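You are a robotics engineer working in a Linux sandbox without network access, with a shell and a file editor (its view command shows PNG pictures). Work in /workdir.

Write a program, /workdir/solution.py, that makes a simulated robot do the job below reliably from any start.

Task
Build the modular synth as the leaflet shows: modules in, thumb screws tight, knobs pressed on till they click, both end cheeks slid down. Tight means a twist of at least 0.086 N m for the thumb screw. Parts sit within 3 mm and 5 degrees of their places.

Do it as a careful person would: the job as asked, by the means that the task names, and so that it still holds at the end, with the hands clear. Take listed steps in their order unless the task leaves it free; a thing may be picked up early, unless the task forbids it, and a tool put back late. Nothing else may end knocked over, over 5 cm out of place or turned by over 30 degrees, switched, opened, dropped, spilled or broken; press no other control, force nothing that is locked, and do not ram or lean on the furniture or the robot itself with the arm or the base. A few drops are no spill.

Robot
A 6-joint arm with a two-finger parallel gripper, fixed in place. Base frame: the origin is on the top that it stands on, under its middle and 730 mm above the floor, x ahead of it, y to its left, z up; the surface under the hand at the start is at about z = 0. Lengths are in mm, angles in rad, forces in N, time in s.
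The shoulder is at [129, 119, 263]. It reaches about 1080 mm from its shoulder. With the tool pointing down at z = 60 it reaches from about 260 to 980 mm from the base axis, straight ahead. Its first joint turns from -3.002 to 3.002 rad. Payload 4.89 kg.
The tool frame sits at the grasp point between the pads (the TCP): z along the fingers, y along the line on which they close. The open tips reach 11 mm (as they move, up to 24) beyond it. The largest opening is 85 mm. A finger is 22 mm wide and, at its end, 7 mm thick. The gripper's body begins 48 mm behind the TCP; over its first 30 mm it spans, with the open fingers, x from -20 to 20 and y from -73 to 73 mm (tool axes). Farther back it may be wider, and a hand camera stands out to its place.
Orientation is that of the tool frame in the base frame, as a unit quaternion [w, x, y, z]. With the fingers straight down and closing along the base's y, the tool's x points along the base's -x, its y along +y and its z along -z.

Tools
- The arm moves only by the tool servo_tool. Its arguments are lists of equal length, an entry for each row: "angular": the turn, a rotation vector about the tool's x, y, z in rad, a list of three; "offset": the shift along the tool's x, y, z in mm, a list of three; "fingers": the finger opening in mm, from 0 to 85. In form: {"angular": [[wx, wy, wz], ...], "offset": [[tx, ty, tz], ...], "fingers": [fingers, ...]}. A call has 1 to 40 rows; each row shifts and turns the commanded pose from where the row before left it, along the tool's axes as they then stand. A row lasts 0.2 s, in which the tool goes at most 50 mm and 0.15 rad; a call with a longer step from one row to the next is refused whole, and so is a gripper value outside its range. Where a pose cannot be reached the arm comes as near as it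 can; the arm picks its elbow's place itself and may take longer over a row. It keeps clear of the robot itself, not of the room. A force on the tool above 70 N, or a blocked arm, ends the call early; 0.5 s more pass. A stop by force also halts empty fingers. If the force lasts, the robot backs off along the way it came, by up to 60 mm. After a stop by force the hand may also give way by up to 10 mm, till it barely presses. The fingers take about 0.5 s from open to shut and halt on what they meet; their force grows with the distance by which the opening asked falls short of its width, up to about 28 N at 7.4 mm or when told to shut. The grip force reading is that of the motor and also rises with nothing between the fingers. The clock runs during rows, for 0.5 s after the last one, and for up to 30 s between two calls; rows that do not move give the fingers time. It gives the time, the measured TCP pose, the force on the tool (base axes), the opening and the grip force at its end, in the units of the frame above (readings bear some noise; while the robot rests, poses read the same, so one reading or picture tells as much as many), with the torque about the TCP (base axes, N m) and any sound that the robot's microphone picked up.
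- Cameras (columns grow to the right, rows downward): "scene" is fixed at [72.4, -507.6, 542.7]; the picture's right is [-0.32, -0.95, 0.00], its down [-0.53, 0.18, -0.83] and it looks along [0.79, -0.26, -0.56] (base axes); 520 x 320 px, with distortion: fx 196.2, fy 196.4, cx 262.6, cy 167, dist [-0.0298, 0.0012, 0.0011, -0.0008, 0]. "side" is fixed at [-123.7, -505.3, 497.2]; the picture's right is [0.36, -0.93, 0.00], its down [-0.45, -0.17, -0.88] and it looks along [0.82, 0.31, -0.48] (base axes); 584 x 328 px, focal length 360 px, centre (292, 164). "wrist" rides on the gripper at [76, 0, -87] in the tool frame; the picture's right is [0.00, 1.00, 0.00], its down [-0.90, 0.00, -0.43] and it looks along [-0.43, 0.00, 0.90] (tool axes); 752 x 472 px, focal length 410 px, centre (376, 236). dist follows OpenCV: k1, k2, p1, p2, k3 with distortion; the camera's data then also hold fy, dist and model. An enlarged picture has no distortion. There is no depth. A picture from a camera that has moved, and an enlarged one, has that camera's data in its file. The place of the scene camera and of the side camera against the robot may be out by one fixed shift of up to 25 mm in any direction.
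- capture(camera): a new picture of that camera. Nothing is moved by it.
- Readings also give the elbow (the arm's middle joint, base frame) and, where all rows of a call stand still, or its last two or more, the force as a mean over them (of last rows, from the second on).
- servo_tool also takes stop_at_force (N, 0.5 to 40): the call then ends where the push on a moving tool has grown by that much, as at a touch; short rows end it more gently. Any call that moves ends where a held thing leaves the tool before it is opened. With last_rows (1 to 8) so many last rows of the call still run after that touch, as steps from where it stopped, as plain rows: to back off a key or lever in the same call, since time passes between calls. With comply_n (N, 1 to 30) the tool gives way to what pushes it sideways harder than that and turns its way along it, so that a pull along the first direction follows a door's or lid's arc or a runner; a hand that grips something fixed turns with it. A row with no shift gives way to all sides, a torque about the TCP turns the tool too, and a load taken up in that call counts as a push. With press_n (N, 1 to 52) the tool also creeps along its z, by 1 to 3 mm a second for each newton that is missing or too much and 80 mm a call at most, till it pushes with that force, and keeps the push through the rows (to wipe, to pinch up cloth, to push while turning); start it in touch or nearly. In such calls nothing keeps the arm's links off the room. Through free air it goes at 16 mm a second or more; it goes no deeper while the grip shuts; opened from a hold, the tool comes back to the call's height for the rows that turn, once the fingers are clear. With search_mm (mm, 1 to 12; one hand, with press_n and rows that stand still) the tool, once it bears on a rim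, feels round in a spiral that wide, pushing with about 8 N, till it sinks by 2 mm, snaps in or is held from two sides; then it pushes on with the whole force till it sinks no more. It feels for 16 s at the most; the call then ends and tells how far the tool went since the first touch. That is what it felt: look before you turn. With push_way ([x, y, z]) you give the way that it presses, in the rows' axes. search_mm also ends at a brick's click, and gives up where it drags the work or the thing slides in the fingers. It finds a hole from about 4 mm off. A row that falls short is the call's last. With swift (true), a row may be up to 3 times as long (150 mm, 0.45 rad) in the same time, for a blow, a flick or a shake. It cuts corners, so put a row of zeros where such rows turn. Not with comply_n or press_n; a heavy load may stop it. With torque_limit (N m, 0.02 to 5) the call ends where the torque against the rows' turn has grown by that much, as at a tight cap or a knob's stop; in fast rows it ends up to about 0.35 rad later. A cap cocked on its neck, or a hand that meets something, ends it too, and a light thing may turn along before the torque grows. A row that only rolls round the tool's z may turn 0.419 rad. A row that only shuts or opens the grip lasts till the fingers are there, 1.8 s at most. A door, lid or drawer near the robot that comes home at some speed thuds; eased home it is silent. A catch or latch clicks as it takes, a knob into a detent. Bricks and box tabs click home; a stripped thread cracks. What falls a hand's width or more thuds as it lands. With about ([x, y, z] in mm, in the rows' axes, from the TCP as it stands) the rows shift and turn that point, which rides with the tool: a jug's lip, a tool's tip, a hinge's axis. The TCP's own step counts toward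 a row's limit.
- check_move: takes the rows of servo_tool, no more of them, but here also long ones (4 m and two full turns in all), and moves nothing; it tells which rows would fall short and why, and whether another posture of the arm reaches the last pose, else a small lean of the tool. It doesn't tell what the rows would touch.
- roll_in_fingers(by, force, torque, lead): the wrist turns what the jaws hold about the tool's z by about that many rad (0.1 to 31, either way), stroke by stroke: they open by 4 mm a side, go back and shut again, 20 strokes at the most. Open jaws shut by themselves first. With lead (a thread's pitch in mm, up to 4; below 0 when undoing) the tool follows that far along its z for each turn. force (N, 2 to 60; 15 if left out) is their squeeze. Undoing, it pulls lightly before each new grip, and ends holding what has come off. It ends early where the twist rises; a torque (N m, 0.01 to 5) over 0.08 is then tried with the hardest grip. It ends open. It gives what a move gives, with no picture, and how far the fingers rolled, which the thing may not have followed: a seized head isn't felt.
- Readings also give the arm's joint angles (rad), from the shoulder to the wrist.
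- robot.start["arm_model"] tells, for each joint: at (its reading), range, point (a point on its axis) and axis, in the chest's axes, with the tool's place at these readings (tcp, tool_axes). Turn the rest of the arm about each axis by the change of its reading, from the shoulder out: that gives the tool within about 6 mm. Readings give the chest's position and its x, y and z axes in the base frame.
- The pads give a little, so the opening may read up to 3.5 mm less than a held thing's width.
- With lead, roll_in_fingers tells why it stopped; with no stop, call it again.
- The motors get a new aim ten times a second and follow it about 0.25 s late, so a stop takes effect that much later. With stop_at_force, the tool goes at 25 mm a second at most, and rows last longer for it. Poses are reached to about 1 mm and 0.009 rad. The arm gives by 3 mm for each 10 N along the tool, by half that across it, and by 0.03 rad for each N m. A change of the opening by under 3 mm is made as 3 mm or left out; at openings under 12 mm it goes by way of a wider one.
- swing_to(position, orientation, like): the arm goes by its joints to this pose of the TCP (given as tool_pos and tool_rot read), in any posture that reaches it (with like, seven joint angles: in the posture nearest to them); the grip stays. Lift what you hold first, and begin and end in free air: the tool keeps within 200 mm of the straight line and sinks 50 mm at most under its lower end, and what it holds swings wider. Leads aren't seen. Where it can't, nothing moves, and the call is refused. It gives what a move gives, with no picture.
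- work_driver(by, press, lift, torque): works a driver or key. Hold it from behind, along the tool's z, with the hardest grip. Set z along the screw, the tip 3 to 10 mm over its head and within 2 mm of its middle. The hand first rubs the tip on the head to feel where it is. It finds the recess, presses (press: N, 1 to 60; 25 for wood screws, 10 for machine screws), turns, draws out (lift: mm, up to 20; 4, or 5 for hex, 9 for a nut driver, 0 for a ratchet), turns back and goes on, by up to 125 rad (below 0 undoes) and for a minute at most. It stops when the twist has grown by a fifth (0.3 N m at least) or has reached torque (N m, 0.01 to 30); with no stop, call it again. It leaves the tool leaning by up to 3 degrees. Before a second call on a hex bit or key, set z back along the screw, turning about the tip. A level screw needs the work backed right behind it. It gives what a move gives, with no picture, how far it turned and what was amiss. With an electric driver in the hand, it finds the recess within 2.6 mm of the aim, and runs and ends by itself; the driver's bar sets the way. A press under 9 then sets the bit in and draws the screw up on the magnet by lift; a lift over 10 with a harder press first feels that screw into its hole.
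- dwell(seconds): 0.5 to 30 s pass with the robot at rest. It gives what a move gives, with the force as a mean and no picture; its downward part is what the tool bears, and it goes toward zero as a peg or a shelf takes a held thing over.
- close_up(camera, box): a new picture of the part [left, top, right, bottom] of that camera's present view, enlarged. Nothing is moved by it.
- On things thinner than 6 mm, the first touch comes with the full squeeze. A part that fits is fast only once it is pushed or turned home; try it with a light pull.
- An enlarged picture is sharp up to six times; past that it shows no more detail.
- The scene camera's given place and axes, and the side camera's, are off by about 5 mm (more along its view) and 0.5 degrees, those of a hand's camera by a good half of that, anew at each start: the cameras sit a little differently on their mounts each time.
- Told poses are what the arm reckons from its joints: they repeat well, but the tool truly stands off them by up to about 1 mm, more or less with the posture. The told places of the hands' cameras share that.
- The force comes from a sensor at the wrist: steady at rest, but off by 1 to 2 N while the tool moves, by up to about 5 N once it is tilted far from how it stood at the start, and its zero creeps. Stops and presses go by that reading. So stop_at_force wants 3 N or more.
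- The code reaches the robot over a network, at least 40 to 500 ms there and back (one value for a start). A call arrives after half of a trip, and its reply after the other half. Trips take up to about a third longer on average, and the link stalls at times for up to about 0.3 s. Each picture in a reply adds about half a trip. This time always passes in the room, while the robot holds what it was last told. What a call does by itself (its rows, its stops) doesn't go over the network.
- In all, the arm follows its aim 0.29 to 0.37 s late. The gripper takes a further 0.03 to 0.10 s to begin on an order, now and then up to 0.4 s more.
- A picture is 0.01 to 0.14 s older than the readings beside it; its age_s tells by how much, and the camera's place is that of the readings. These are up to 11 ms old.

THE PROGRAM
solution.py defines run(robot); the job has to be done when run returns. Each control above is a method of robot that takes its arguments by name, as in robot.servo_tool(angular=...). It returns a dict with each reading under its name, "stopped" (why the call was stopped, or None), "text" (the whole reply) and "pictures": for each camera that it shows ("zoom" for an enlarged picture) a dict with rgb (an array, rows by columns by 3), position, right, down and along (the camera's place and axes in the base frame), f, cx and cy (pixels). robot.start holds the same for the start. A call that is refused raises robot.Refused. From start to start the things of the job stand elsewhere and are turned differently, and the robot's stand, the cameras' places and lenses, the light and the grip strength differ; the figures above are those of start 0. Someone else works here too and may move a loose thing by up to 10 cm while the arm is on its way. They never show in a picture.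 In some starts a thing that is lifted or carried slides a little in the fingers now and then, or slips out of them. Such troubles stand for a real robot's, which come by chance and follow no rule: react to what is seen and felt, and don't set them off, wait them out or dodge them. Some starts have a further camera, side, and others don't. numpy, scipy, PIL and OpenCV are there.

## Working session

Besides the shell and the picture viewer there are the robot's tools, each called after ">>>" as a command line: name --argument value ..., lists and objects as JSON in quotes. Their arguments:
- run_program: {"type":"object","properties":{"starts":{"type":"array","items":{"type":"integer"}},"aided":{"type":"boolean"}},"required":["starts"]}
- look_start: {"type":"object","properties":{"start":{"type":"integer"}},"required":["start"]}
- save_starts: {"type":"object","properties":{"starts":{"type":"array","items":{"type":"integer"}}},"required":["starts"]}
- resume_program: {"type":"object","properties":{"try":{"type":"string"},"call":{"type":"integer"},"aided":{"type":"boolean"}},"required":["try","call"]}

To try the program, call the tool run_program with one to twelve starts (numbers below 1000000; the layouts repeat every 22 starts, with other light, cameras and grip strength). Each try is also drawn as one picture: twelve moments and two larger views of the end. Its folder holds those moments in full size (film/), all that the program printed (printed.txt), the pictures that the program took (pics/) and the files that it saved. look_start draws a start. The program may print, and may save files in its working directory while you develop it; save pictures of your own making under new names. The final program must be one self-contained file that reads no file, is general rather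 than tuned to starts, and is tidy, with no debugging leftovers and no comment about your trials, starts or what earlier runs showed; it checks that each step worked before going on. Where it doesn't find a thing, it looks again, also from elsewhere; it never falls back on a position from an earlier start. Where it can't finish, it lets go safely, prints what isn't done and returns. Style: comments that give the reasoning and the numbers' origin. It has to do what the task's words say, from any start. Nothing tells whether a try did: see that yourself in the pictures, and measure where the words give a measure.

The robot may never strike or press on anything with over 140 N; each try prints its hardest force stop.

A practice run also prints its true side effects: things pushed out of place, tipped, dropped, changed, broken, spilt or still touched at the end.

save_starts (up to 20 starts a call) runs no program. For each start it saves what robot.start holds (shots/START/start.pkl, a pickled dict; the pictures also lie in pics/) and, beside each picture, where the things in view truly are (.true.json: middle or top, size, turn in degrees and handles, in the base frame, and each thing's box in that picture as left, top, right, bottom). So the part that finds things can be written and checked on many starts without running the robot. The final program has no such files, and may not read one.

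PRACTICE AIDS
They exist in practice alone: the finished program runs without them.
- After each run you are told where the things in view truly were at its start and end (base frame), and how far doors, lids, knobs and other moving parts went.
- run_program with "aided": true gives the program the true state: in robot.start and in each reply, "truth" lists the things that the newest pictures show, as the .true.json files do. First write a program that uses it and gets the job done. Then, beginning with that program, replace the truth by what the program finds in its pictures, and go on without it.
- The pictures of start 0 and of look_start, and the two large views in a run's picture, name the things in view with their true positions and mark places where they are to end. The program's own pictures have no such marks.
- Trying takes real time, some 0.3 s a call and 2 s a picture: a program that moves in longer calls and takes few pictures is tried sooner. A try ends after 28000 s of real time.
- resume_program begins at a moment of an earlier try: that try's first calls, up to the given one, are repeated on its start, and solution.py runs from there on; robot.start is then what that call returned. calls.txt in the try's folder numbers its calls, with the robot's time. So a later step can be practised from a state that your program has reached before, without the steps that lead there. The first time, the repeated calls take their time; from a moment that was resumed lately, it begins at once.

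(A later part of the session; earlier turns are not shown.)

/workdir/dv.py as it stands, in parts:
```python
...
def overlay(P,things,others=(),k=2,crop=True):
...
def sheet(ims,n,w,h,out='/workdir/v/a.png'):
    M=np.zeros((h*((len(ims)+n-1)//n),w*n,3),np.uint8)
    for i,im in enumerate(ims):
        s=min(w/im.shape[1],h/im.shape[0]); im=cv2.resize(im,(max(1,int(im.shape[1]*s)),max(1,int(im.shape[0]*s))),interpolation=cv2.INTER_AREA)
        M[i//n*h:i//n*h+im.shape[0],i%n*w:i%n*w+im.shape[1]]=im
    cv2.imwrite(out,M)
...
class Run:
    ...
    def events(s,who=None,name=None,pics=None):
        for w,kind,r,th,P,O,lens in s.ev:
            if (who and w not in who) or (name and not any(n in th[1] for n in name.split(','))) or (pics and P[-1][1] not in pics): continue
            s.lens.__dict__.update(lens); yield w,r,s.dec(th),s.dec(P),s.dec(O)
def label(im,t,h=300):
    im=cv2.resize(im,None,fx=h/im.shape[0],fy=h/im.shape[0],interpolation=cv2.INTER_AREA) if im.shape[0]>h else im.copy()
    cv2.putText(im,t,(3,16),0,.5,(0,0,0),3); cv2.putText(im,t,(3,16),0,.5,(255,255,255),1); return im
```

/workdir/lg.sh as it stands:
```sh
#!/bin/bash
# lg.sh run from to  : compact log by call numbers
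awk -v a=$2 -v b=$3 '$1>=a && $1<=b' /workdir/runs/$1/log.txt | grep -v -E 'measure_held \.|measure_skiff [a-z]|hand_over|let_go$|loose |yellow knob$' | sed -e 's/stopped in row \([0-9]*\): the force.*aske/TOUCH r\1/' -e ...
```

```bash
cd /workdir && ./lg.sh 023_start5 46 150 200 | grep -v 'servo.*w85'; ./lg.sh 023_start9 112 156 200 | grep -v 'servo.*w85\|ODD'
```

```text
 46 p20 106 ~servo n3 f -> [568.6, -152.8, 81.4] w19.9 F[0.4, 0.0, 0.4] 
 47 p20 108 ~servo n7 f -> [568.0, -152.7, 148.9] w19.9 F[0.3, -0.2, -0.3] 
 47 p20 108 finish oscillator module 0
 47 p20 108 measure_seated oscillator module
 49 p21 113 merit 0.44 in measure_seated
 49 p21 113 -> 0.50 TRUE [569.0, -153.0, 50.0] yaw 28.0 tilt 0
 49 p21 113 build filter module
 49 p21 113 fetch filter module
 49 p21 113 inspect <filter [ 970.1 -105.9 23.7] yaw 173.9>
 51 p22 117 either_end 0.50 <filter [ 969.9 -105.3 23.7] yaw -6.2> stage 0
 51 p22 117 -> True <filter [ 969.9 -105.3 23.7] yaw -6.2> TRUE [970.0, -105.0, 24.0] yaw -6.0 tilt 0
 51 p22 117 bring_nearer <filter [ 969.9 -105.3 23.7] yaw -6.2>
 51 p22 117 take <filter [ 969.9 -105.3 23.7] yaw -6.2> grasp(tilt 12 w12 o28 askew True)
 51 p22 117 !!! Blocked there is no free way for the arm
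 51 p22 117 withdraw
 52 p22 120 ~servo n7 f12.0 -> [930.9, -102.4, 200.0] w28.3 F[0.2, -0.6, -0.9] 
 52 p22 120 survey
 72 p32 149 support 0.74 in survey
 72 p32 149 lens [-0.2 0.1 3.8] skiff <skiff [ 635.8 -117.7 25.9] yaw 27.6> far 1042.0 leaflet [ 610.5 -447.4]
 72 p32 149 fetch filter module
 72 p32 149 inspect <filter [ 969.8 -106.2 23.7] yaw 173.8>
 74 p33 176 either_end 0.48 <filter [ 969.9 -105.6 23.7] yaw -6.2> stage 0
 74 p33 176 -> True <filter [ 969.9 -105.6 23.7] yaw -6.2> TRUE [970.0, -105.0, 24.0] yaw -6.0 tilt 0
 74 p33 176 bring_nearer <filter [ 969.9 -105.6 23.7] yaw -6.2>
 74 p33 176 take <filter [ 969.9 -105.6 23.7] yaw -6.2> grasp(tilt 6 w12 o22 askew True)
 74 p33 176 !!! Blocked there is no free way for the arm
 74 p33 176 withdraw
 75 p33 179 ~servo n7 f12.0 -> [930.2, -102.7, 199.6] w22.1 F[1.0, -0.7, -1.3] 
 75 p33 179 survey
 76 p33 184 ~servo n19 f -> [325.5, -182.3, 379.5] w84.8 F[0.9, 0.4, 0.3] 
 78 p34 186 ~servo n6 f -> [504.9, -182.3, 379.5] w84.8 F[0.0, 0.1, 0.3] 
 80 p35 188 ~servo n6 f -> [684.8, -182.3, 379.3] w84.8 F[-0.1, 0.1, 0.3] 
 82 p36 191 ~servo n6 f -> [888.9, -165.5, 330.1] w84.8 F[0.3, -0.5, -0.5] 
 84 p37 194 ~servo n11 f -> [837.0, -300.1, 312.8] w84.8 F[0.9, 0.3, 0.1] 
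 86 p38 197 ~servo n11 f -> [674.7, -452.4, 379.9] w84.8 F[0.6, 0.3, 0.5] 
 88 p39 200 ~servo n6 f -> [494.8, -452.3, 379.4] w84.8 F[0.5, 0.4, 0.0] 
 90 p40 202 ~servo n6 f -> [314.8, -452.5, 379.3] w84.8 F[1.1, 0.3, 0.6] 
 92 p41 206 ~servo n15 f -> [379.9, -204.5, 385.7] w84.8 F[0.6, -0.3, 0.1] 
 93 p42 206 support 0.76 in survey
 93 p42 206 lens [-0.2 0.1 3.8] skiff <skiff [ 635.8 -117.7 25.9] yaw 27.6> far 1042.0 leaflet [ 609.1 -446.5]
 93 p42 206 fetch filter module
 93 p42 206 inspect <filter [ 970.1 -105.7 23.7] yaw 173.7>
 94 p42 229 ~servo n19 f -> [930.9, -102.2, 171.0] w84.8 F[0.7, -0.6, -0.5] 
 95 p43 229 either_end 0.49 <filter [ 970. -105.5 23.7] yaw -6.2> stage 0
 95 p43 229 -> True <filter [ 970. -105.5 23.7] yaw -6.2> TRUE [970.0, -105.0, 24.0] yaw -6.0 tilt 0
 95 p43 229 bring_nearer <filter [ 970. -105.5 23.7] yaw -6.2>
 95 p43 229 take <filter [ 970. -105.5 23.7] yaw -6.2> grasp(tilt 6 w12 o18 askew True)
 95 p43 229 !!! Blocked there is no free way for the arm
 95 p43 229 withdraw
 96 p43 233 ~servo n7 f12.0 -> [931.1, -102.0, 200.5] w17.6 F[0.6, -0.4, -1.3] 
 96 p43 233 survey
 97 p43 238 ~servo n20 f -> [285.8, -95.8, 379.0] w84.8 F[0.8, 0.4, 0.1] 
 99 p44 240 ~servo n6 f -> [465.5, -95.0, 378.8] w84.8 F[0.0, 0.3, 0.5] 
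 101 p45 242 ~servo n6 f -> [645.8, -96.0, 379.7] w84.8 F[0.3, 0.7, 0.1] 
 103 p46 245 ~servo n6 f -> [852.2, -59.7, 330.8] w84.8 F[0.0, -0.4, 0.0] 
 105 p47 248 ~servo n11 f -> [848.0, -246.6, 313.2] w84.8 F[0.5, 0.6, 0.0] 
 107 p48 251 ~servo n11 f -> [811.7, -358.9, 330.7] w84.8 F[0.9, 0.3, -0.1] 
 109 p49 254 ~servo n6 f -> [635.1, -365.8, 380.0] w84.8 F[0.6, 0.4, 0.0] 
 111 p50 256 ~servo n6 f -> [455.3, -365.1, 379.3] w84.8 F[0.5, 0.1, 0.6] 
 113 p51 258 ~servo n6 f -> [275.6, -366.2, 379.6] w84.8 F[0.6, 0.3, 0.0] 
 115 p52 262 ~servo n14 f -> [380.9, -177.8, 385.8] w84.8 F[0.1, -0.5, 0.3] 
 116 p53 262 support 0.74 in survey
 116 p53 262 lens [-0.2 0.1 3.8] skiff <skiff [ 635.8 -117.7 25.9] yaw 27.6> far 1042.0 leaflet [ 610. -447.]
 116 p53 262 fetch filter module
 116 p53 262 inspect <filter [ 970.2 -105.9 23.7] yaw 173.8>
 117 p53 285 ~servo n18 f -> [930.3, -102.6, 171.4] w84.8 F[0.3, -0.9, -0.9] 
 118 p54 285 either_end 0.50 <filter [ 969.9 -105.3 23.7] yaw -6.2> stage 0
 118 p54 285 -> True <filter [ 969.9 -105.3 23.7] yaw -6.2> TRUE [970.0, -105.0, 24.0] yaw -6.0 tilt 0
 118 p54 285 bring_nearer <filter [ 969.9 -105.3 23.7] yaw -6.2>
 118 p54 285 take <filter [ 969.9 -105.3 23.7] yaw -6.2> grasp(tilt 6 w12 o18 askew True)
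 118 p54 285 !!! Blocked there is no free way for the arm
 118 p54 285 withdraw
 119 p54 288 ~servo n7 f12.0 -> [930.4, -102.5, 200.1] w17.6 F[1.0, -0.5, -1.1] 
 119 p54 288 survey
 139 p64 317 support 0.73 in survey
 139 p64 317 lens [-0.2 0.1 3.8] skiff <skiff [ 635.8 -117.7 25.9] yaw 27.6> far 1042.0 leaflet [ 609.6 -447.2]
 139 p64 317 fetch filter module
 139 p64 317 inspect <filter [ 970.2 -106. 23.7] yaw 173.8>
 141 p65 342 either_end 0.50 <filter [ 969.9 -105.4 23.7] yaw -6.2> stage 0
 141 p65 342 -> True <filter [ 969.9 -105.4 23.7] yaw -6.2> TRUE [970.0, -105.0, 24.0] yaw -6.0 tilt 0
 141 p65 342 bring_nearer <filter [ 969.9 -105.4 23.7] yaw -6.2>
 141 p65 342 take <filter [ 969.9 -105.4 23.7] yaw -6.2> grasp(tilt 24 w12 o28 askew True)
 142 p65 349 ~servo n24 f -> [962.9, -127.6, 140.1] w27.6 F[0.2, -0.2, 0.7] 
 143 p66 349 merit 0.67 in take
 144 p66 354 ~servo n19 f4.0 -> [967.8, -111.2, 56.8] w27.6 F[0.1, 0.1, 1.3] 
 145 p66 356 ~servo n3 f -> [967.8, -111.3, 57.0] w12.0 F[-0.1, 0.2, 1.6] 
 146 p66 358 ~servo n9 f -> [967.6, -111.3, 140.0] w12.0 F[0.0, 0.1, -0.8] 
 146 p66 358 put_down .
 147 p66 366 ~servo n31 f -> [419.6, 5.3, 87.7] w12.0 F[0.8, 0.2, -0.9] 
 148 p66 370 ~servo n18 f4.0 -> [419.5, 5.7, 57.1] w12.0 F[0.5, 0.2, -0.6] stopped in row 18: the force on the tool changed by as much as was ask
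 149 p66 371 ~servo n3 f -> [419.5, 5.7, 57.1] w19.9 F[0.5, 0.0, 0.3] 
 150 p66 373 ~servo n7 f -> [419.1, 5.7, 127.0] w19.9 F[0.4, 0.2, -0.8] 
 150 p66 373 inspect <filter [420. -0.2 23.8] yaw 180.0>
 112 p40 243 ~servo n7 f -> [572.0, -220.8, 149.0] w20.3 F[-0.1, 0.3, -0.1] 
 112 p40 243 finish amplifier module 0
 112 p40 243 measure_seated amplifier module
 114 p41 245 merit 0.57 in measure_seated
 114 p41 245 -> -0.51 TRUE [572.0, -221.0, 50.0] yaw -101.0 tilt 0
 114 p41 245 build thumb screw of the oscillator
 114 p41 245 fetch thumb screw of the oscillator
 114 p41 245 inspect <screw [ 535.3 -367.3 19.9] yaw 0.1>
 116 p42 248 best_of 0.00 screw
 116 p42 248 best_of 0.00 screw
 116 p42 248 best_of 0.64 screw
 116 p42 248 best_of 0.00 screw
 116 p42 248 best_of 0.00 screw
 116 p42 248 best_of 0.64 screw
 116 p42 248 -> True <screw [ 535.6 -367.3 19.9] yaw 0.1> TRUE [535.0, -368.0, 20.0] yaw 0.0 tilt 0
 116 p42 248 take <screw [ 535.6 -367.3 19.9] yaw 0.1> grasp(tilt 0 w16 o32 askew False)
 117 p42 250 ~servo n3 f -> [535.9, -367.5, 131.1] w31.6 F[0.2, 0.4, 0.1] 
 118 p43 250 merit 0.65 in take
 119 p43 254 ~servo n19 f4.0 -> [536.1, -367.6, 46.5] w31.6 F[-0.2, 0.0, 0.2] 
 120 p43 256 ~servo n3 f -> [536.1, -367.6, 46.4] w15.7 F[0.1, 0.0, 0.6] 
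 121 p43 259 ~servo n9 f -> [535.5, -367.2, 129.7] w15.7 F[-0.4, 0.4, -0.1] 
 121 p43 259 insert thumb screw of the oscillator
 122 p43 262 ~servo n9 f -> [660.7, -81.0, 132.8] w15.7 F[-0.1, 0.0, 0.1] 
 123 p44 262 fit_held 0.88 moved 2.5 2.4deg
 123 p44 262 held [-1.2 0.6 40. ] [0.042, -0.001, -0.999] <screw [661.5 -80.8 104.7] yaw 18.7 z[-0.03, 0.02, 1.0]> TRUE [660.0, -81.0, 107.0] yaw 19.0 tilt 1
 123 p44 262 refit thumb screw of the oscillator .
 123 p44 262 support 0.80 in refit
 123 p44 262 skiff <skiff [ 587.2 -144.4 26.5] yaw -101.5> seat <screw [660.2 -80.7 56.4] yaw -101.5>
 123 p44 262 thread thumb screw of the oscillator (0, 0)
 124 p44 264 ~servo n5 f8.0 -> [658.9, -88.1, 99.7] w15.7 F[-0.3, 0.5, 0.4] 
 125 p44 266 ~servo n7 f4.0 -> [659.5, -88.4, 92.2] w15.7 F[-0.1, 0.1, 2.8] 
 125 p44 266 !!! Trouble the screw's tip does not find the panel
 125 p44 266 withdraw
 126 p44 270 ~servo n15 f12.0 -> [659.5, -88.0, 160.9] w15.7 F[0.1, 0.8, -0.6] 
 126 p44 270 survey
 127 p44 274 ~servo n15 f -> [256.4, -97.5, 379.4] w15.7 F[0.4, 0.7, 0.1] 
 129 p45 276 ~servo n6 f -> [435.2, -97.4, 379.3] w15.7 F[-0.4, 0.7, -0.1] 
 131 p46 278 ~servo n6 f -> [615.3, -97.5, 379.0] w15.7 F[-0.3, 0.6, 0.0] 
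 133 p47 280 ~servo n6 f -> [821.0, -75.6, 330.4] w15.7 F[-0.5, -0.1, -0.2] 
 135 p48 284 ~servo n11 f -> [777.9, -227.1, 312.6] w15.7 F[0.0, 0.5, 0.0] 
 137 p49 287 ~servo n11 f -> [780.9, -375.8, 329.8] w15.7 F[-0.4, 0.3, -0.8] 
 139 p50 289 ~servo n6 f -> [605.0, -367.1, 379.7] w15.7 F[0.2, 0.5, -0.3] 
 141 p51 291 ~servo n6 f -> [424.9, -367.1, 379.8] w15.7 F[0.6, 0.7, 0.3] 
 143 p52 293 ~servo n6 f -> [244.6, -367.6, 380.0] w15.7 F[0.8, 0.9, 0.0] 
 145 p53 297 ~servo n14 f -> [316.6, -138.6, 386.3] w15.7 F[-0.4, 0.0, -0.1] 
 146 p54 297 support 0.76 in survey
 146 p54 297 lens [ 1.1 -0. 7. ] skiff <skiff [ 587.2 -144.4 26.5] yaw -101.5> far 994.0 leaflet [ 561.1 -445.9]
 146 p54 297 unburden thumb screw of the oscillator
 146 p54 297 put_down .
 147 p54 319 ~servo n24 f -> [818.2, -1.7, 71.2] w15.7 F[0.3, 0.6, 0.3] 
 148 p54 324 ~servo n18 f4.0 -> [818.5, -1.4, 40.0] w15.7 F[0.5, 0.3, 1.0] stopped in row 18: the force on the tool changed by as much as was ask
 149 p54 325 ~servo n3 f -> [818.5, -1.4, 40.0] w23.5 F[-0.2, 0.6, 0.6] 
 150 p54 327 ~servo n7 f -> [818.7, -1.4, 109.6] w23.5 F[-0.1, 0.3, -0.2] 
 150 p54 327 fetch thumb screw of the oscillator
 150 p54 327 inspect <screw [820. -0. 12.] yaw -75.2 z[-0.03, -0.05, 1.0]>
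 152 p55 332 best_of 0.00 screw
 152 p55 332 best_of 0.00 screw
 152 p55 332 best_of 0.00 screw
 152 p55 332 best_of 0.00 screw
 154 p56 335 -> False <clutter [820. -0. 12.] yaw -75.2 z[-0.03, -0.05, 1.0]> 
 154 p56 335 inspect <screw [ 705.2 -254.5 7.9] yaw 95.9 z[-0.1, 0.99, 0.0]>
 156 p57 338 best_of 0.63 screw
 156 p57 338 best_of 0.39 screw
 156 p57 338 best_of 0.63 screw
 156 p57 338 best_of 0.33 screw
 156 p57 338 -> True <screw [ 705.3 -254.3 7.9] yaw 93.9 z[-0.07, 1.0, 0.0]> TRUE [705.0, -255.0, 8.0] yaw 94.0 tilt 91
 156 p57 338 bring_nearer <screw [ 705.3 -254.3 7.9] yaw 93.9 z[-0.07, 1.0, 0.0]>
 156 p57 338 take <screw [ 705.3 -254.3 7.9] yaw 93.9 z[-0.07, 1.0, 0.0]> grasp(tilt 45 w16 o32 askew False)
```

```bash
cd /workdir && ./lg.sh 023_start2 178 243 200 | grep -v 'servo.*w85\|ODD\|measure_hole\|fit_held\|n[235] f8\|n[34] f ->' | cut -c1-150
```

```text
 178 p57 730 ~servo n19 f4.0 -> [809.3, -213.4, 27.1] w32.0 F[-2.9, -2.1, 1.0] 
 180 p57 735 ~servo n9 f -> [809.0, -213.3, 111.0] w15.7 F[-2.5, -2.2, 0.4] 
 180 p57 735 insert thumb screw of the envelope
 181 p57 743 ~servo n32 f -> [606.1, -357.7, 122.3] w15.7 F[-4.9, -4.5, 2.1] 
 182 p58 743 held [11.7 -0.2 32.2] [-0.825, 0.005, -0.566] <screw [ 625.2 -362.9 106.2] yaw -14.4> TRUE [625.0, -363.0, 106.0] yaw 164.0 tilt 2
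 182 p58 743 refit thumb screw of the envelope .
 182 p58 743 support 0.75 in refit
 182 p58 743 skiff <skiff [ 651. -302.6 26.3] yaw -179.4> seat <screw [ 625.6 -361.7 56.3] yaw -179.7>
 182 p58 743 thread thumb screw of the envelope (0, 0)
 184 p58 748 ~servo n8 f4.0 -> [599.1, -356.7, 81.9] w15.7 F[-4.6, -4.9, 3.7] TOUCH r6
 185 p59 748 held [11.8 -0.3 32.2] [-0.833, 0.007, -0.553] <screw [ 618.6 -361.9 65.9] yaw -14.4> TRUE [618.0, -362.0, 66.0] yaw 164.0 tilt 1
 185 p59 748 hole [ 1.3 -0.5 -0.4]
 186 p59 751 ~servo n5 f -> [606.9, -357.4, 84.5] w15.7 F[-5.0, -5.0, 1.8] 
 187 p59 753 ~servo n7 f6.0 -> [606.6, -357.5, 80.7] w15.7 F[-4.9, -4.8, 2.5] TOUCH r6
 188 p59 755 -> False height 14.8
 188 p59 755 thread thumb screw of the envelope (0, 0)
 190 p59 759 ~servo n8 f4.0 -> [599.2, -356.0, 81.5] w15.7 F[-4.6, -4.8, 3.1] TOUCH r8
 191 p60 759 held [11.6 -0.3 32.1] [-0.834, 0.01, -0.552] <screw [ 619. -361.1 66.1] yaw -14.3> TRUE [619.0, -361.0, 66.0] yaw 164.0 tilt 1
 191 p60 759 hole [ 2.3 -0.6 -0.2]
 192 p60 762 ~servo n5 f -> [608.3, -356.6, 83.9] w15.7 F[-5.0, -4.7, 2.1] 
 193 p60 764 ~servo n7 f6.0 -> [608.4, -357.0, 81.4] w15.7 F[-5.1, -5.2, 3.4] TOUCH r6
 194 p60 765 -> False height 14.4
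 194 p60 765 thread thumb screw of the envelope (1, 0)
 196 p60 769 ~servo n7 f4.0 -> [599.1, -356.5, 81.6] w15.7 F[-4.5, -5.1, 3.6] TOUCH r7
 197 p61 769 held [11.5 -0.5 32. ] [-0.834, 0.013, -0.551] <screw [ 618.7 -361.8 66.1] yaw -14.3> TRUE [618.0, -361.0, 66.0] yaw 164.0 tilt 1
 197 p61 769 hole [ 1.9 -0.7 -0.2]
 199 p61 774 ~servo n7 f6.0 -> [606.2, -357.2, 79.4] w15.7 F[-4.9, -4.8, 3.5] TOUCH r7
 200 p61 776 -> False height 14.8
 200 p61 776 thread thumb screw of the envelope (-1, 0)
 202 p61 779 ~servo n7 f4.0 -> [599.0, -356.5, 81.6] w15.7 F[-4.7, -5.4, 3.4] TOUCH r6
 203 p62 779 held [11.6 -0.4 32.3] [-0.832, 0.015, -0.554] <screw [ 618.8 -361.6 66. ] yaw -14.4> TRUE [618.0, -361.0, 66.0] yaw 164.0 tilt 0
 203 p62 779 hole [ 2.5 -0.6 -0.3]
 204 p62 782 ~servo n5 f -> [609.3, -357.1, 84.7] w15.7 F[-5.0, -4.8, 2.3] 
 205 p62 784 ~servo n7 f6.0 -> [609.4, -357.2, 81.5] w15.7 F[-4.9, -4.9, 2.8] TOUCH r6
 206 p62 786 -> False height 14.6
 206 p62 786 thread thumb screw of the envelope (0, 1)
 208 p62 790 ~servo n7 f4.0 -> [598.8, -356.4, 81.6] w15.7 F[-4.6, -4.7, 3.3] TOUCH r7
 209 p63 790 held [11.5 -0.4 32. ] [-0.834, 0.016, -0.551] <screw [ 618.5 -361.4 66.2] yaw -14.3> TRUE [618.0, -361.0, 66.0] yaw 164.0 tilt 0
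 209 p63 790 hole [ 2.2 -0.6 -0.1]
 210 p63 792 ~servo n5 f -> [608.1, -357.8, 84.1] w15.7 F[-4.5, -4.7, 2.4] 
 211 p63 794 ~servo n7 f6.0 -> [608.2, -357.9, 81.4] w15.7 F[-4.6, -5.4, 3.3] TOUCH r5
 212 p63 796 -> False height 14.6
 212 p63 796 thread thumb screw of the envelope (0, -1)
 214 p63 800 ~servo n8 f4.0 -> [598.5, -356.6, 81.4] w15.7 F[-4.7, -5.1, 2.8] TOUCH r7
 215 p64 800 held [11.6 -0.5 32.2] [-0.834, 0.017, -0.551] <screw [ 618.4 -361.7 66. ] yaw -14.3> TRUE [618.0, -361.0, 66.0] yaw 164.0 tilt 0
 215 p64 800 hole [ 2.3 -0.6 -0.3]
 216 p64 802 ~servo n5 f -> [607.5, -356.1, 84.3] w15.7 F[-4.9, -4.8, 2.2] 
 217 p64 804 ~servo n7 f6.0 -> [607.3, -356.2, 81.6] w15.7 F[-4.4, -5.1, 3.0] TOUCH r6
 218 p64 806 -> False height 13.6
 218 p64 806 thread thumb screw of the envelope (1.3, 1.3)
 220 p64 810 ~servo n7 f4.0 -> [599.8, -356.4, 81.6] w15.7 F[-3.9, -5.2, 3.0] TOUCH r7
 221 p65 810 held [11.7 -0.7 32.3] [-0.835, 0.017, -0.55] <screw [ 619.7 -361.8 66. ] yaw -14.3> TRUE [619.0, -361.0, 66.0] yaw 164.0 tilt 0
 221 p65 810 hole [ 2.5 -0.9 -0.3]
 223 p65 814 ~servo n7 f6.0 -> [607.0, -359.1, 81.4] w15.7 F[-4.7, -4.8, 2.6] TOUCH r6
 224 p65 816 -> False height 14.5
 224 p65 816 thread thumb screw of the envelope (-1.3, -1.3)
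 226 p65 820 ~servo n7 f4.0 -> [598.8, -355.8, 81.4] w15.7 F[-4.3, -5.4, 3.1] TOUCH r7
 227 p66 820 held [11.7 -0.7 32.1] [-0.835, 0.018, -0.55] <screw [ 618.6 -361.2 66. ] yaw -14.3> TRUE [618.0, -361.0, 66.0] yaw 164.0 tilt 0
 227 p66 820 hole [ 2.4 -0.8 -0.3]
 228 p66 822 ~servo n5 f -> [610.4, -355.7, 84.1] w15.7 F[-5.0, -5.0, 2.0] 
 229 p66 824 ~servo n7 f6.0 -> [609.6, -355.6, 81.4] w15.7 F[-4.5, -5.1, 3.1] TOUCH r6
 230 p66 826 -> False height 14.3
 230 p66 826 thread thumb screw of the envelope (1.3, -1.3)
 232 p66 830 ~servo n8 f4.0 -> [598.6, -356.7, 81.6] w15.7 F[-4.3, -4.8, 3.1] TOUCH r7
 233 p67 830 held [12.1 -0.6 32. ] [-0.834, 0.017, -0.552] <screw [ 618. -361.7 65.8] yaw -14.2> TRUE [618.0, -361.0, 66.0] yaw 164.0 tilt 0
 233 p67 830 hole [ 2.2 -0.8 -0.5]
 234 p67 833 ~servo n5 f -> [607.4, -355.9, 83.8] w15.7 F[-4.5, -5.3, 2.1] 
 235 p67 835 ~servo n7 f6.0 -> [607.4, -356.2, 81.6] w15.7 F[-3.6, -5.3, 3.8] TOUCH r5
 236 p67 836 -> False height 13.9
 236 p67 836 thread thumb screw of the envelope (-1.3, 1.3)
 238 p67 840 ~servo n7 f4.0 -> [599.1, -356.0, 81.6] w15.7 F[-4.2, -4.9, 3.1] TOUCH r6
 239 p68 840 held [11.5 -0.3 32.1] [-0.835, 0.016, -0.55] <screw [ 618.9 -360.9 66.2] yaw -14.2> TRUE [619.0, -361.0, 66.0] yaw 164.0 tilt 0
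 239 p68 840 hole [ 2.2 -0.7 -0.1]
 240 p68 843 ~servo n5 f -> [609.2, -358.8, 85.0] w15.7 F[-4.6, -5.1, 1.9] 
 241 p68 845 ~servo n7 f6.0 -> [609.2, -359.0, 81.2] w15.7 F[-4.8, -5.3, 3.0] TOUCH r6
 242 p68 846 -> False height 14.6
 242 p68 846 !!! Trouble the thumb screw of the envelope does not go in
 242 p68 846 withdraw
 243 p68 850 ~servo n15 f12.0 -> [609.9, -359.3, 156.3] w15.7 F[-4.3, -4.9, 1.7] 
 243 p68 850 survey
```

```bash
cd /workdir && grep -n 'skiff <\|TRUE' runs/023_start2/log.txt | awk '$2>=150 && $2<=183' | cut -c1-190; python - <<'EOF'
from dv import *
ims=[]
for run,pics in (('023_start2',[58,60,82]),('023_start8',[56,58])):
    R=Run(run); last=None
    for w,r,th,P,O in R.events():
        if w=='refit': last=th
        if P[-1].index in pics and w in('refit','held'):
            p=P[-1]
            if w=='held' and P[-1].index in (58,56) and not(run[-1]=='8' and p.index==58): continue
            ims.append(label(overlay(p,[th,last],[],crop=False,k=1),f'{run[4:]} p{p.index} {th.name[:6]} {r:.2f}',472))
sheet(ims,3,640,402)
EOF
```

```text
333: 155 p51     532      held [10.2 -0.4 33.1] [-0.72, 0.006, -0.694] <screw [ 677.6 -362.7  105.6] yaw 90.7 z[-0.01, 0.02, 1.0]> TRUE [677.0, -362.0, 105.0] yaw -91.0 tilt 2
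336: 155 p51     532      skiff <skiff [ 649.6 -302.1   26.3] yaw -179.3> seat <screw [ 675.9 -360.6   56.3] yaw -179.3>
343: 158 p52     537       held [10.8 -1.  32.9] [-0.719, 0.01, -0.695] <screw [ 669.  -361.6   66. ] yaw 90.7> TRUE [669.0, -360.0, 66.0] yaw -91.0 tilt 1
356: 164 p53     551      skiff <skiff [ 650.4 -302.7   26.3] yaw -179.1> seat <screw [ 676.9 -361.1   56.3] yaw -179.2>
358: 164 p53     551     -> 3.95 TRUE [676.0, -361.0, 60.0] yaw -91.0 tilt 0
365: 166 p54     554       skiff <skiff [ 649.8 -302.2   26.3] yaw -179.2> seat <screw [ 676.2 -360.6   56.3] yaw -179.2>
375: 173 p55     715      skiff <skiff [ 650.1 -302.9   26.3] yaw -179.3> seat <screw [ 676.4 -361.5   56.3] yaw -179.2>
377: 173 p55     715     -> -0.86 TRUE [676.0, -361.0, 56.0] yaw -116.0 tilt 0
392: 175 p56     718     -> True <screw [ 825.7 -210.9    7.9] yaw -167.2 z[-0.98, -0.22, 0.0]> TRUE [825.0, -210.0, 8.0] yaw -168.0 tilt 91
404: 182 p58     743      held [11.7 -0.2 32.2] [-0.825, 0.005, -0.566] <screw [ 625.2 -362.9  106.2] yaw -14.4> TRUE [625.0, -363.0, 106.0] yaw 164.0 tilt 2
407: 182 p58     743      skiff <skiff [ 651.  -302.6   26.3] yaw -179.4> seat <screw [ 625.6 -361.7   56.3] yaw -179.7>
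```

View /workdir/v/a.png

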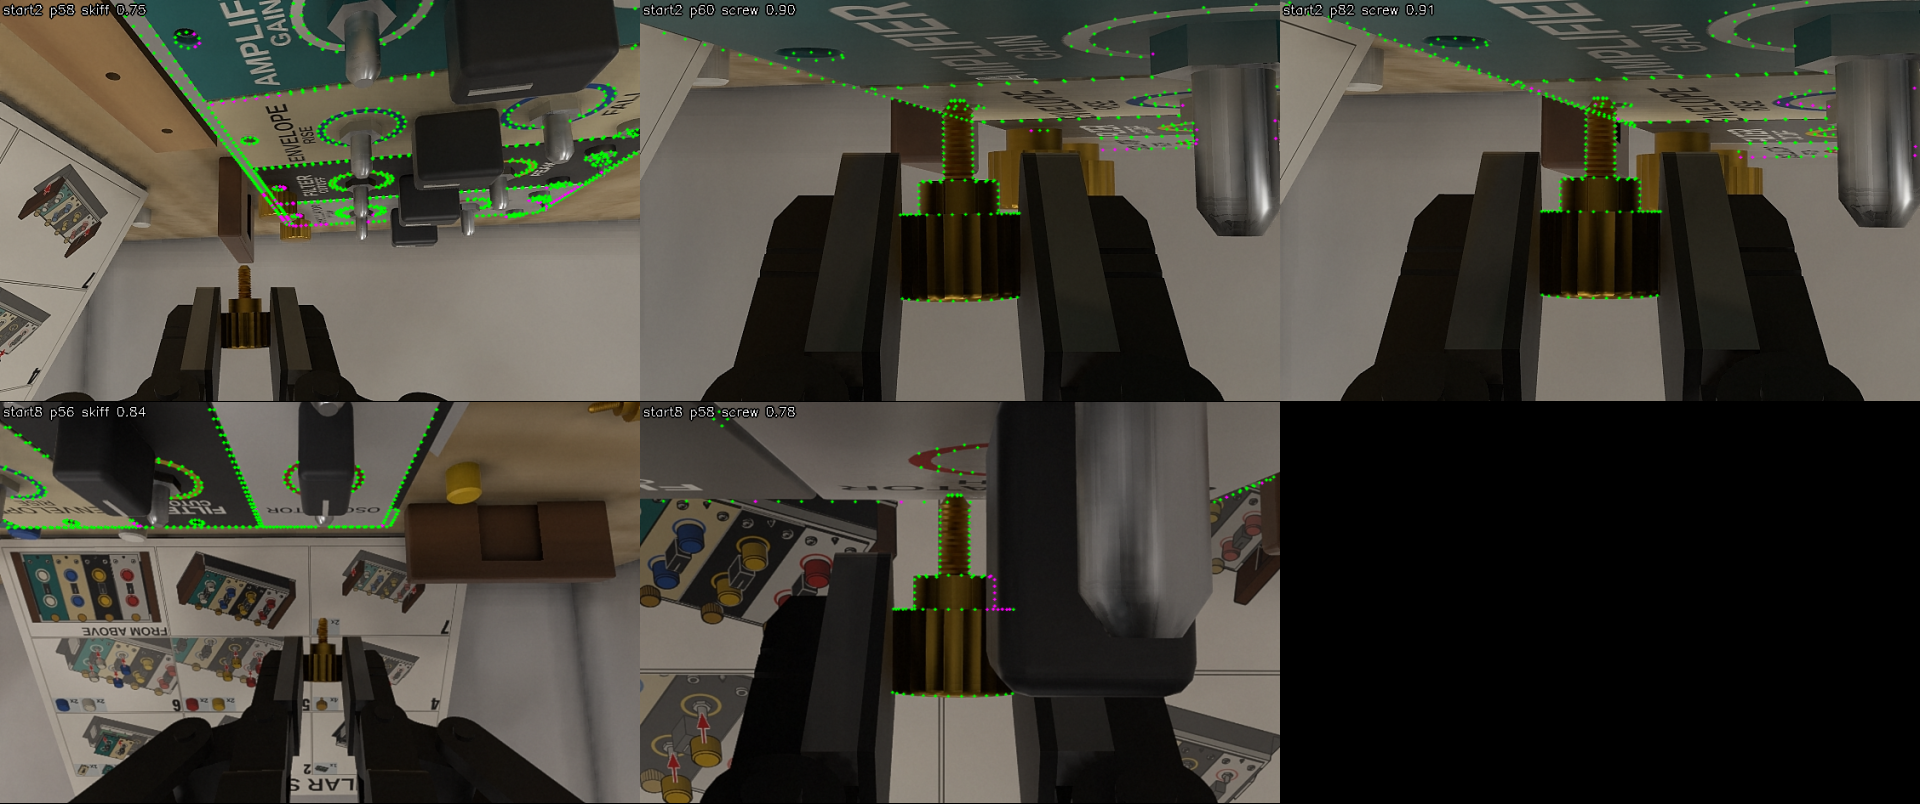

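```bash
cd /workdir && cat > st1.py <<'EOF'
import re,sys,numpy as np
rows=[]
for run in sys.argv[1:]:
    cur=None
    for l in open(f'runs/{run}/log.txt'):
        if re.search(r' insert thumb',l): cur=dict(run=run,call=l.split()[0],holes=[],res=[],tilt=None,dz=[]); rows.append(cur)
        elif re.search(r' (finish|withdraw)',l): cur=None
        elif cur:
            m=re.search(r'held \[.*?\] \[(.*?)\] <screw \[(.*?)\].*TRUE \[(.*?)\]',l)
            if m:
                z=eval(m[1]); cur['tilt']=np.degrees(np.arctan2(-z[0],-z[2])); cur['dz'].append(np.round(np.array(m[2].split(),float)-np.array(eval(m[3])),1))
            m=re.search(r' hole \[(.*?)\]',l)
            if m: cur['holes'].append(np.array(m[1].split(),float))
            m=re.search(r'-> (True|False) height (\S+)',l)
            if m: cur['res'].append(m[1][0]+m[2])
for r in sorted(rows,key=lambda r:r['tilt'] or 0): print(r['run'][4:],r['call'],f"{r['tilt'] or 0:.0f}",len(r['res']),' '.join(r['res'][-3:]),'hole',r['holes'][:2],'err',r['dz'][:2])
EOF
python st1.py 023_start{1..12} | sed 's/array//g; s/  */ /g'
```

```text
start5 211 -59 1 T3.6 hole [([-0.6, 0. , -0.9])] err [([-0.7, -0.4, -0.8]), ([-0.9, 0. , -1. ])]
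start9 121 -2 0 hole [] err [([ 1.5, 0.2, -2.3])]
start10 108 -1 1 T3.2 hole [([ 0.3, 0.1, -0.9])] err [([-0.2, -0.7, -1. ]), ([-0.4, -0.2, -0.6])]
start6 212 0 0 hole [] err []
start11 250 0 0 hole [] err []
start6 357 14 3 F13.5 F14.3 T3.2 hole [([ 2.2, 0.7, -1.3]), ([-0.1, -1.1, -1. ])] err [([ 1. , 2.4, -1.3]), ([ 0.5, 1.1, -1.1])]
start1 242 35 1 T3.6 hole [([ 0.2, -0.4, -0.5])] err [([-0.2, -0.6, -1. ]), ([-0.2, -0.7, -1.1])]
start4 110 35 2 F14.9 T3.7 hole [([-0.2, 0. , -0.5]), ([-0.1, 0.4, -0.4])] err [([-0.3, -1.3, -0.6]), ([-0.8, -0.4, -0.7])]
start11 211 36 1 T4.1 hole [([-0.2, -0.9, -0.1])] err [([-0.4, 0.5, -0.1]), ([0.3, 0.2, 0.2])]
start12 187 36 1 T3.9 hole [([ 0.2, 0. , -0.3])] err [([ 0.3, 0.7, -0.5]), ([ 0.8, 0.7, -0.6])]
start2 366 36 1 T3.9 hole [([-0.3, 0.2, -0.7])] err [([ 0.7, 0. , -0.2]), ([ 0.9, 0.2, -0.4])]
start1 161 36 1 T3.7 hole [([-0.3, -0. , -0.6])] err [([ 0.4, -0.8, -1. ]), ([ 0. , -0.7, -1. ])]
start8 270 36 1 T4.9 hole [([-0. , 0. , -0.1])] err [([-0.9, 0.2, -0.8]), ([-0.9, 0.1, -0.4])]
start12 159 36 1 T4.3 hole [([-0.2, 0.3, -0. ])] err [([ 0.5, -0.6, 0. ]), ([ 0.1, 0.9, -0.3])]
start7 148 36 2 F14.5 T4.8 hole [([ 0.2, 0.6, -0.3]), ([ 0.3, 0.6, -0.4])] err [([-1. , 0.1, -0.2]), ([-1. , 1.3, 0.1])]
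start3 224 36 1 T5.0 hole [([ 0.8, -0.1, -0.2])] err [([ 1.9, -0.5, 0. ]), ([ 1.9, -0.6, -0.2])]
start9 237 36 3 F12.1 F12.2 T5.1 hole [([ 4.5, -2.2, -2.3]), ([ 3.9, -1.1, -2. ])] err [([ 5.3, -1.6, -1.4]), ([ 5.9, -2. , -2. ])]
start2 119 36 2 F13.8 T3.7 hole [([ 0. , 0.8, -0.5]), ([ 0. , 0.7, -0.4])] err [([-0.1, 0.1, -0.3]), ([ 0.8, 0.4, -0.1])]
start7 225 36 6 F14.1 F14.2 T3.3 hole [([-0.5, 1.1, -0.8]), ([-0.2, 1.2, -0.7])] err [([-0.4, 1. , -0.4]), ([-0.5, 2. , -0.3])]
start10 224 36 1 T4.1 hole [([ 0.1, 0.5, -0.2])] err [([-1.4, 0.1, 0.2]), ([-0.8, 0.3, 0.2])]
start6 330 36 1 T4.0 hole [([-0.3, -0.2, -0.1])] err [([0.7, 0.3, 0.1]), ([0.6, 1.5, 0.1])]
start7 120 37 1 T3.9 hole [([-0.1, 0.2, -0.4])] err [([-0.9, 0.9, 0.3]), ([-0.2, 0.7, 0. ])]
start9 348 37 1 T4.2 hole [([ 0.5, -0.2, -0.1])] err [([0.4, 0.8, 0.6]), ([-0.1, 1.2, 0.3])]
start3 262 37 1 T4.7 hole [([ 0.4, -0.4, -0.1])] err [([-0.3, 1. , 0.5]), ([0.2, 0.2, 0. ])]
start4 250 37 1 T3.7 hole [([-0.2, 0.4, -0.7])] err [([-0.1, 0.7, -0.8]), ([-1.2, 0.6, -1. ])]
start5 276 37 1 T3.6 hole [([-0.1, 0.4, -0.6])] err [([ 0.4, -1.1, -0.7]), ([ 0.3, -0.6, -0.5])]
start4 211 37 1 T4.1 hole [([-0.2, 0.3, -0.4])] err [([-0.6, -0.4, -0.6]), ([-1. , -0.1, -0.6])]
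start9 172 37 1 T5.3 hole [([ 0.9, -0. , -0.6])] err [([ 0.5, 0.1, -0.5]), ([ 1.2, 0.4, -0.3])]
start10 185 37 1 T4.1 hole [([ 0.3, -0.3, -0.1])] err [([-1.3, -0.6, 0.6]), ([-0.4, 0.6, 0.3])]
start5 314 37 2 F14.2 T3.6 hole [([-0. , -0. , -0.6]), ([-0.5, -0.1, -0.4])] err [([-0.5, -0.6, -0.7]), ([-0.4, -0.3, -0.4])]
start12 121 37 1 T3.9 hole [([-0. , 0.1, -0.2])] err [([ 0.6, 0.4, -0.2]), ([ 0.7, 0.8, -0.5])]
start11 110 37 1 T3.7 hole [([-0. , -0.6, -0.2])] err [([-0.1, 0.3, 0.2]), ([-0.1, -0.2, 0.1])]
start8 242 37 1 T4.3 hole [([-0.3, -0.9, 0.1])] err [([-0.9, -1. , 0.4]), ([-1. , -0.8, -0.1])]
start6 173 37 1 T4.5 hole [([-0.5, -0.9, 0.1])] err [([1. , 0.1, 0.4]), ([0.4, 0. , 0.3])]
start10 146 38 1 T4.7 hole [([-0.4, -1. , 0.3])] err [([-0.9, -0.6, 0.9]), ([-0.9, -1.4, 0.6])]
start8 308 38 1 T4.3 hole [([-0.1, -1.1, 0.1])] err [([0.2, 0.6, 0. ]), ([-1.5, -1.1, -0.1])]
start8 375 38 2 F15.9 T4.0 hole [([-0.4, -0.9, 0.2]), ([-0., -1., 0.])] err [([-0.9, 0.2, -0.1]), ([-1.3, -0.7, 0. ])]
start11 301 38 1 T4.0 hole [([-0.3, -0.6, -0.1])] err [([0.1, 0.6, 0.2]), ([ 0.4, -0.4, 0.2])]
start6 280 39 1 T4.1 hole [([-0.1, 0. , -0.3])] err [([0.4, 0.7, 0.4]), ([ 0.4, 1. , -0.1])]
start2 394 45 2 F14.9 T3.7 hole [([ 0.1, 0.6, -0.5]), ([ 0.2, 0.5, -0.3])] err [([ 0.3, 0.4, -0.4]), ([-0.2, 0.5, -0.2])]
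start9 375 45 1 T4.7 hole [([ 0.3, -0.2, 0.1])] err [([0., 1., 0.]), ([-0.2, 0.7, 0.4])]
start1 215 45 1 T4.4 hole [([-0.1, 1.5, -0.3])] err [([ 0.2, -1.2, -1.2]), ([ 0.5, -0.7, -0.8])]
start7 181 45 2 F10.8 T3.8 hole [([ 0. , -1.5, -0.5]), ([-0.1, -1.2, -0.4])] err [([ 0.6, -0.4, 0.1]), ([-0.3, -0.3, 0. ])]
start5 238 46 1 T3.9 hole [([-1. , 0.8, -0.5])] err [([ 0.6, -1.7, -0.2]), ([ 0. , -1. , -0.4])]
start2 153 46 1 T3.4 hole [([ 0.8, -0.5, -0.3])] err [([ 0.6, -0.7, 0.6]), ([ 0. , -1.6, 0. ])]
start12 214 55 1 T5.2 hole [([-0.4, -0.2, 0.2])] err [([ 0.9, -0.9, -0.4]), ([ 0.7, -1.1, -0.1])]
start1 188 56 1 T4.4 hole [([ 1.4, -1. , -0.4])] err [([ 0.3, -0.2, -1. ]), ([ 0.6, -0.6, -0.8])]
start3 179 56 2 F15.3 T5.4 hole [([-1.6, 0.2, 0.5]), ([ 0.8, -0.2, 0.2])] err [([ 7.6, -1.9, 0.2]), ([ 7.5, -2.2, 0.5])]
start11 137 56 7 F14.6 F15.5 T4.9 hole [([ 1.8, 0.5, -0.1]), ([2.5, 0.4, 0.1])] err [([2. , 0.2, 0. ]), ([0.7, 0.1, 0.2])]
start8 150 56 10 F15.0 F14.6 F14.8 hole [([ 0.1, -1.8, 0.1]), ([-0.1, -2.5, -0.3])] err [([-0.3, -1.3, -0.6]), ([-0.4, -1.2, -0.2])]
start3 110 56 8 F15.1 F14.7 T5.6 hole [([-2.2, 0.9, 0.7]), ([-2.1, 1.1, 0.7])] err [([ 8.5, -1.9, 0.4]), ([ 9.1, -2. , 0.8])]
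start2 274 57 10 F14.3 F14.3 F14.4 hole [([ 1.9, -0.4, -0.1]), ([ 2.2, -0.4, -0.2])] err [([ 0.5, -0.2, 0.1]), ([ 0.3, -0.6, 0.2])]
start2 180 57 10 F14.3 F13.9 F14.6 hole [([ 1.3, -0.5, -0.4]), ([ 2.3, -0.6, -0.2])] err [([0.2, 0.1, 0.2]), ([ 0.6, 0.1, -0.1])]
start4 143 57 6 F14.6 F13.9 T4.3 hole [([ 0. , -2.1, -0.5]), ([-0.3, -2.8, -0.6])] err [([ 0.1, -1.5, -0.5]), ([-0.1, -1.1, -0.6])]
```

```bash
cd /workdir && ./lg.sh 023_start3 103 160 200 | grep  'held\|hole\|->.*height\|take\|seat <\|TRUE' | cut -c1-170; ./lg.sh 023_start3 172 200 200 | grep  'held\|hole\|->.*height\|take\|seat <\|TRUE' | cut -c1-170; ./lg.sh 023_start9 230 262 200 | grep  'held\|hole\|->.*height\|take\|seat <\|TRUE' | cut -c1-170
```

```text
 103 p39 246 -> 0.24 TRUE [593.0, -190.0, 50.0] yaw -105.0 tilt 0
 105 p40 250 -> True <screw [ 800.1 -384.8 7.9] yaw 125.8 z[-0.58, 0.81, 0.0]> TRUE [799.0, -385.0, 8.0] yaw 126.0 tilt 91
 105 p40 250 take <screw [ 800.1 -384.8 7.9] yaw 125.8 z[-0.58, 0.81, 0.0]> grasp(tilt 35 w16 o32 askew False)
 107 p41 256 merit 0.60 in take
 112 p42 272 fit_held 0.80 moved 8.0 3.1deg
 112 p42 272 held [ 6.8 -0.5 37.5] [-0.787, -0.003, -0.617] <screw [695.5 -58.9 107.4] yaw -14.8 z[-0.05, 0.01, 1.0]> TRUE [687.0, -57.0, 107.0] yaw 168.0 tilt 2
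 112 p42 272 skiff <skiff [ 614.7 -115.6 26.1] yaw -104.7> seat <screw [691.1 -56.1 56.1] yaw -104.8>
 114 p42 278 measure_hole thumb screw of the oscillator
 115 p43 278 fit_held 0.64 moved 1.0 0.6deg
 115 p43 278 held [ 6. -0.2 37.9] [-0.792, -0.008, -0.61] <screw [690.1 -63. 66.8] yaw -14.9> TRUE [681.0, -61.0, 66.0] yaw 168.0 tilt 4
 115 p43 278 hole [-2.2 0.9 0.7]
 118 p43 284 -> False height 15.6
 120 p43 287 measure_hole thumb screw of the oscillator
 121 p44 287 fit_held 0.65 moved 0.2 0.1deg
 121 p44 287 held [ 6. -0.1 38. ] [-0.792, -0.009, -0.61] <screw [689.6 -62.5 66.7] yaw -14.8> TRUE [680.0, -60.0, 66.0] yaw 168.0 tilt 4
 121 p44 287 hole [-2.1 1.1 0.7]
 124 p44 293 -> False height 14.9
 126 p44 297 measure_hole thumb screw of the oscillator
 127 p45 297 fit_held 0.70 moved 0.7 0.4deg
 127 p45 297 held [ 6.6 -0.1 37.7] [-0.788, -0.007, -0.615] <screw [688.4 -63.1 66.2] yaw -14.9> TRUE [680.0, -61.0, 66.0] yaw 168.0 tilt 4
 127 p45 297 hole [0.5 0. 0.2]
 130 p45 303 -> False height 14.8
 132 p45 306 measure_hole thumb screw of the oscillator
 133 p46 306 fit_held 0.66 moved 0.5 0.2deg
 133 p46 306 held [ 6.8 0.1 37.3] [-0.79, -0.008, -0.613] <screw [688.7 -62.6 66.4] yaw -14.8> TRUE [680.0, -61.0, 66.0] yaw 168.0 tilt 4
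 133 p46 306 hole [-1.6 0.5 0.4]
 136 p46 312 -> False height 14.9
 138 p46 316 measure_hole thumb screw of the oscillator
 139 p47 316 fit_held 0.71 moved 0.8 0.1deg
 139 p47 316 held [ 7.2 -0.4 36.9] [-0.79, -0.008, -0.613] <screw [688.6 -63.2 66.4] yaw -14.9> TRUE [681.0, -61.0, 66.0] yaw 168.0 tilt 4
 139 p47 316 hole [-1.5 0.5 0.3]
 142 p47 322 -> False height 15.0
 144 p47 326 measure_hole thumb screw of the oscillator
 145 p48 326 fit_held 0.67 moved 0.5 2.0deg
 145 p48 326 held [ 6.7 -0.4 36.9] [-0.768, -0.011, -0.64] <screw [689.9 -62.7 66.6] yaw -14.8 z[-0.04, 0.01, 1.0]> TRUE [682.0, -61.0, 66.0] yaw 168.0 tilt 4
 145 p48 326 hole [-1.3 0.6 0.5]
 148 p48 332 -> False height 15.1
 150 p48 336 measure_hole thumb screw of the oscillator
 151 p49 336 fit_held 0.70 moved 0.4 1.5deg
 151 p49 336 held [ 6.6 -0.1 37.1] [-0.784, -0.014, -0.62] <screw [689.9 -62.9 66.4] yaw -14.8 z[0.02, -0.01, 1.0]> TRUE [682.0, -61.0, 66.0] yaw 168.0 tilt 6
 151 p49 336 hole [-1. 0.2 0.4]
 154 p49 342 -> False height 14.7
 156 p49 345 measure_hole thumb screw of the oscillator
 157 p50 345 fit_held 0.73 moved 8.2 4.7deg
 157 p50 345 held [12.1 0.1 31. ] [-0.833, -0.019, -0.553] <screw [681.8 -60.8 66. ] yaw -14.9 z[0.08, -0.03, 1.0]> TRUE [681.0, -61.0, 66.0] yaw 168.0 tilt 4
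 157 p50 345 hole [-0.2 -0.1 -0. ]
 159 p50 350 -> True height 5.6
 172 p53 524 skiff <skiff [ 613.9 -114.2 26.1] yaw -104.7> seat <screw [690.4 -54.5 56.1] yaw -104.6>
 172 p53 524 -> -0.84 TRUE [689.0, -55.0, 56.0] yaw 148.0 tilt 0
 174 p54 527 -> True <screw [ 506.7 -346. 7.9] yaw 42.3 z[0.74, 0.67, 0.0]> TRUE [506.0, -345.0, 8.0] yaw 43.0 tilt 91
 174 p54 527 take <screw [ 506.7 -346. 7.9] yaw 42.3 z[0.74, 0.67, 0.0]> grasp(tilt 35 w16 o32 askew False)
 176 p55 532 merit 0.62 in take
 181 p56 548 fit_held 0.79 moved 7.7 2.5deg
 181 p56 548 held [ 7.6 -0.2 37.9] [-0.793, -0.003, -0.609] <screw [ 684.6 -105.9 107.2] yaw -14.5 z[-0.05, 0.01, 1.0]> TRUE [677.0, -104.0, 107.0] yaw 167.0 tilt 2
 181 p56 548 skiff <skiff [ 614.2 -115.2 26.1] yaw -104.6> seat <screw [ 676.6 -104.9 56. ] yaw -104.4>
 183 p56 553 measure_hole thumb screw of the filter
 184 p57 553 fit_held 0.63 moved 0.8 0.3deg
 184 p57 553 held [ 6.9 -0. 37.9] [-0.79, -0.004, -0.613] <screw [ 675.5 -111.2 66.5] yaw -14.6 z[-0.02, 0.0, 1.0]> TRUE [668.0, -109.0, 66.0] yaw 167.0 tilt 3
 184 p57 553 hole [-1.6 0.2 0.5]
 187 p57 560 -> False height 15.3
 189 p57 563 measure_hole thumb screw of the filter
 190 p58 563 fit_held 0.73 moved 6.7 3.6deg
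 190 p58 563 held [11.1 -0.1 32.7] [-0.827, -0.011, -0.562] <screw [ 668.7 -109.8 66.2] yaw -14.5 z[0.06, -0.03, 1.0]> TRUE [667.0, -110.0, 66.0] yaw 167.0 tilt 4
 190 p58 563 hole [ 0.8 -0.2 0.2]
 192 p58 568 -> True height 5.4
 196 p59 574 skiff <skiff [ 613.4 -114.5 26.1] yaw -104.5> seat <screw [ 676.4 -104.2 56. ] yaw -104.3>
 196 p59 574 -> 3.93 TRUE [676.0, -105.0, 60.0] yaw 168.0 tilt 0
 198 p60 577 skiff <skiff [ 612.4 -114.4 26.1] yaw -104.6> seat <screw [ 675.4 -104.1 56. ] yaw -104.4>
 232 p79 670 -> True <screw [399.3 4.7 7.9] yaw -89.7 z[0.01, -1.0, 0.0]> TRUE [399.0, 4.0, 8.0] yaw -170.0 tilt 91
 232 p79 670 take <screw [399.3 4.7 7.9] yaw -89.7 z[0.01, -1.0, 0.0]> grasp(tilt 54 w16 o32 askew False)
 234 p80 674 merit 0.67 in take
 239 p81 689 fit_held 0.80 moved 6.0 2.7deg
 239 p81 689 held [ 0.9 0.5 38.8] [-0.549, -0.0, -0.836] <screw [ 654.3 -133.6 106.6] yaw -26.1 z[-0.05, 0.02, 1.0]> TRUE [649.0, -132.0, 108.0] yaw 160.0 tilt 1
 239 p81 689 skiff <skiff [ 586.1 -144.6 26.5] yaw -100.8> seat <screw [ 648.7 -130.4 56.4] yaw -100.7>
 241 p81 694 measure_hole thumb screw of the filter
 242 p82 694 fit_held 0.78 moved 0.8 0.2deg
 242 p82 694 held [ 0.4 0.7 39.3] [-0.547, 0.002, -0.837] <screw [ 647.9 -138. 64. ] yaw -26.1> TRUE [642.0, -136.0, 66.0] yaw 160.0 tilt 4
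 242 p82 694 hole [ 4.5 -2.2 -2.3]
 245 p82 699 -> False height 12.1
 247 p82 702 measure_hole thumb screw of the filter
 248 p83 702 fit_held 0.75 moved 1.1 0.2deg
 248 p83 702 held [ 1. 0.4 38.5] [-0.55, 0.002, -0.835] <screw [ 646.9 -137.2 64.3] yaw -26.0> TRUE [642.0, -136.0, 66.0] yaw 160.0 tilt 4
 248 p83 702 hole [ 3.9 -1.1 -2. ]
 251 p83 708 -> False height 12.2
 253 p83 711 measure_hole thumb screw of the filter
 254 p84 711 fit_held 0.82 moved 5.4 2.8deg
 254 p84 711 held [ 4.6 0.4 34.4] [-0.59, 0.001, -0.807] <screw [ 643.5 -135.3 65.9] yaw -26.1 z[0.04, -0.02, 1.0]> TRUE [643.0, -136.0, 66.0] yaw 160.0 tilt 4
 254 p84 711 hole [ 1.1 -0.3 -0.5]
 256 p84 715 -> True height 5.1
 260 p85 720 skiff <skiff [ 586.9 -144.4 26.5] yaw -100.7> seat <screw [ 649.5 -130.7 56.4] yaw -101.1>
 260 p85 720 -> 3.61 TRUE [649.0, -131.0, 60.0] yaw 160.0 tilt 0
 262 p86 723 skiff <skiff [ 586. -144.8 26.5] yaw -100.9> seat <screw [ 648.8 -130.9 56.4] yaw -101.2>
```

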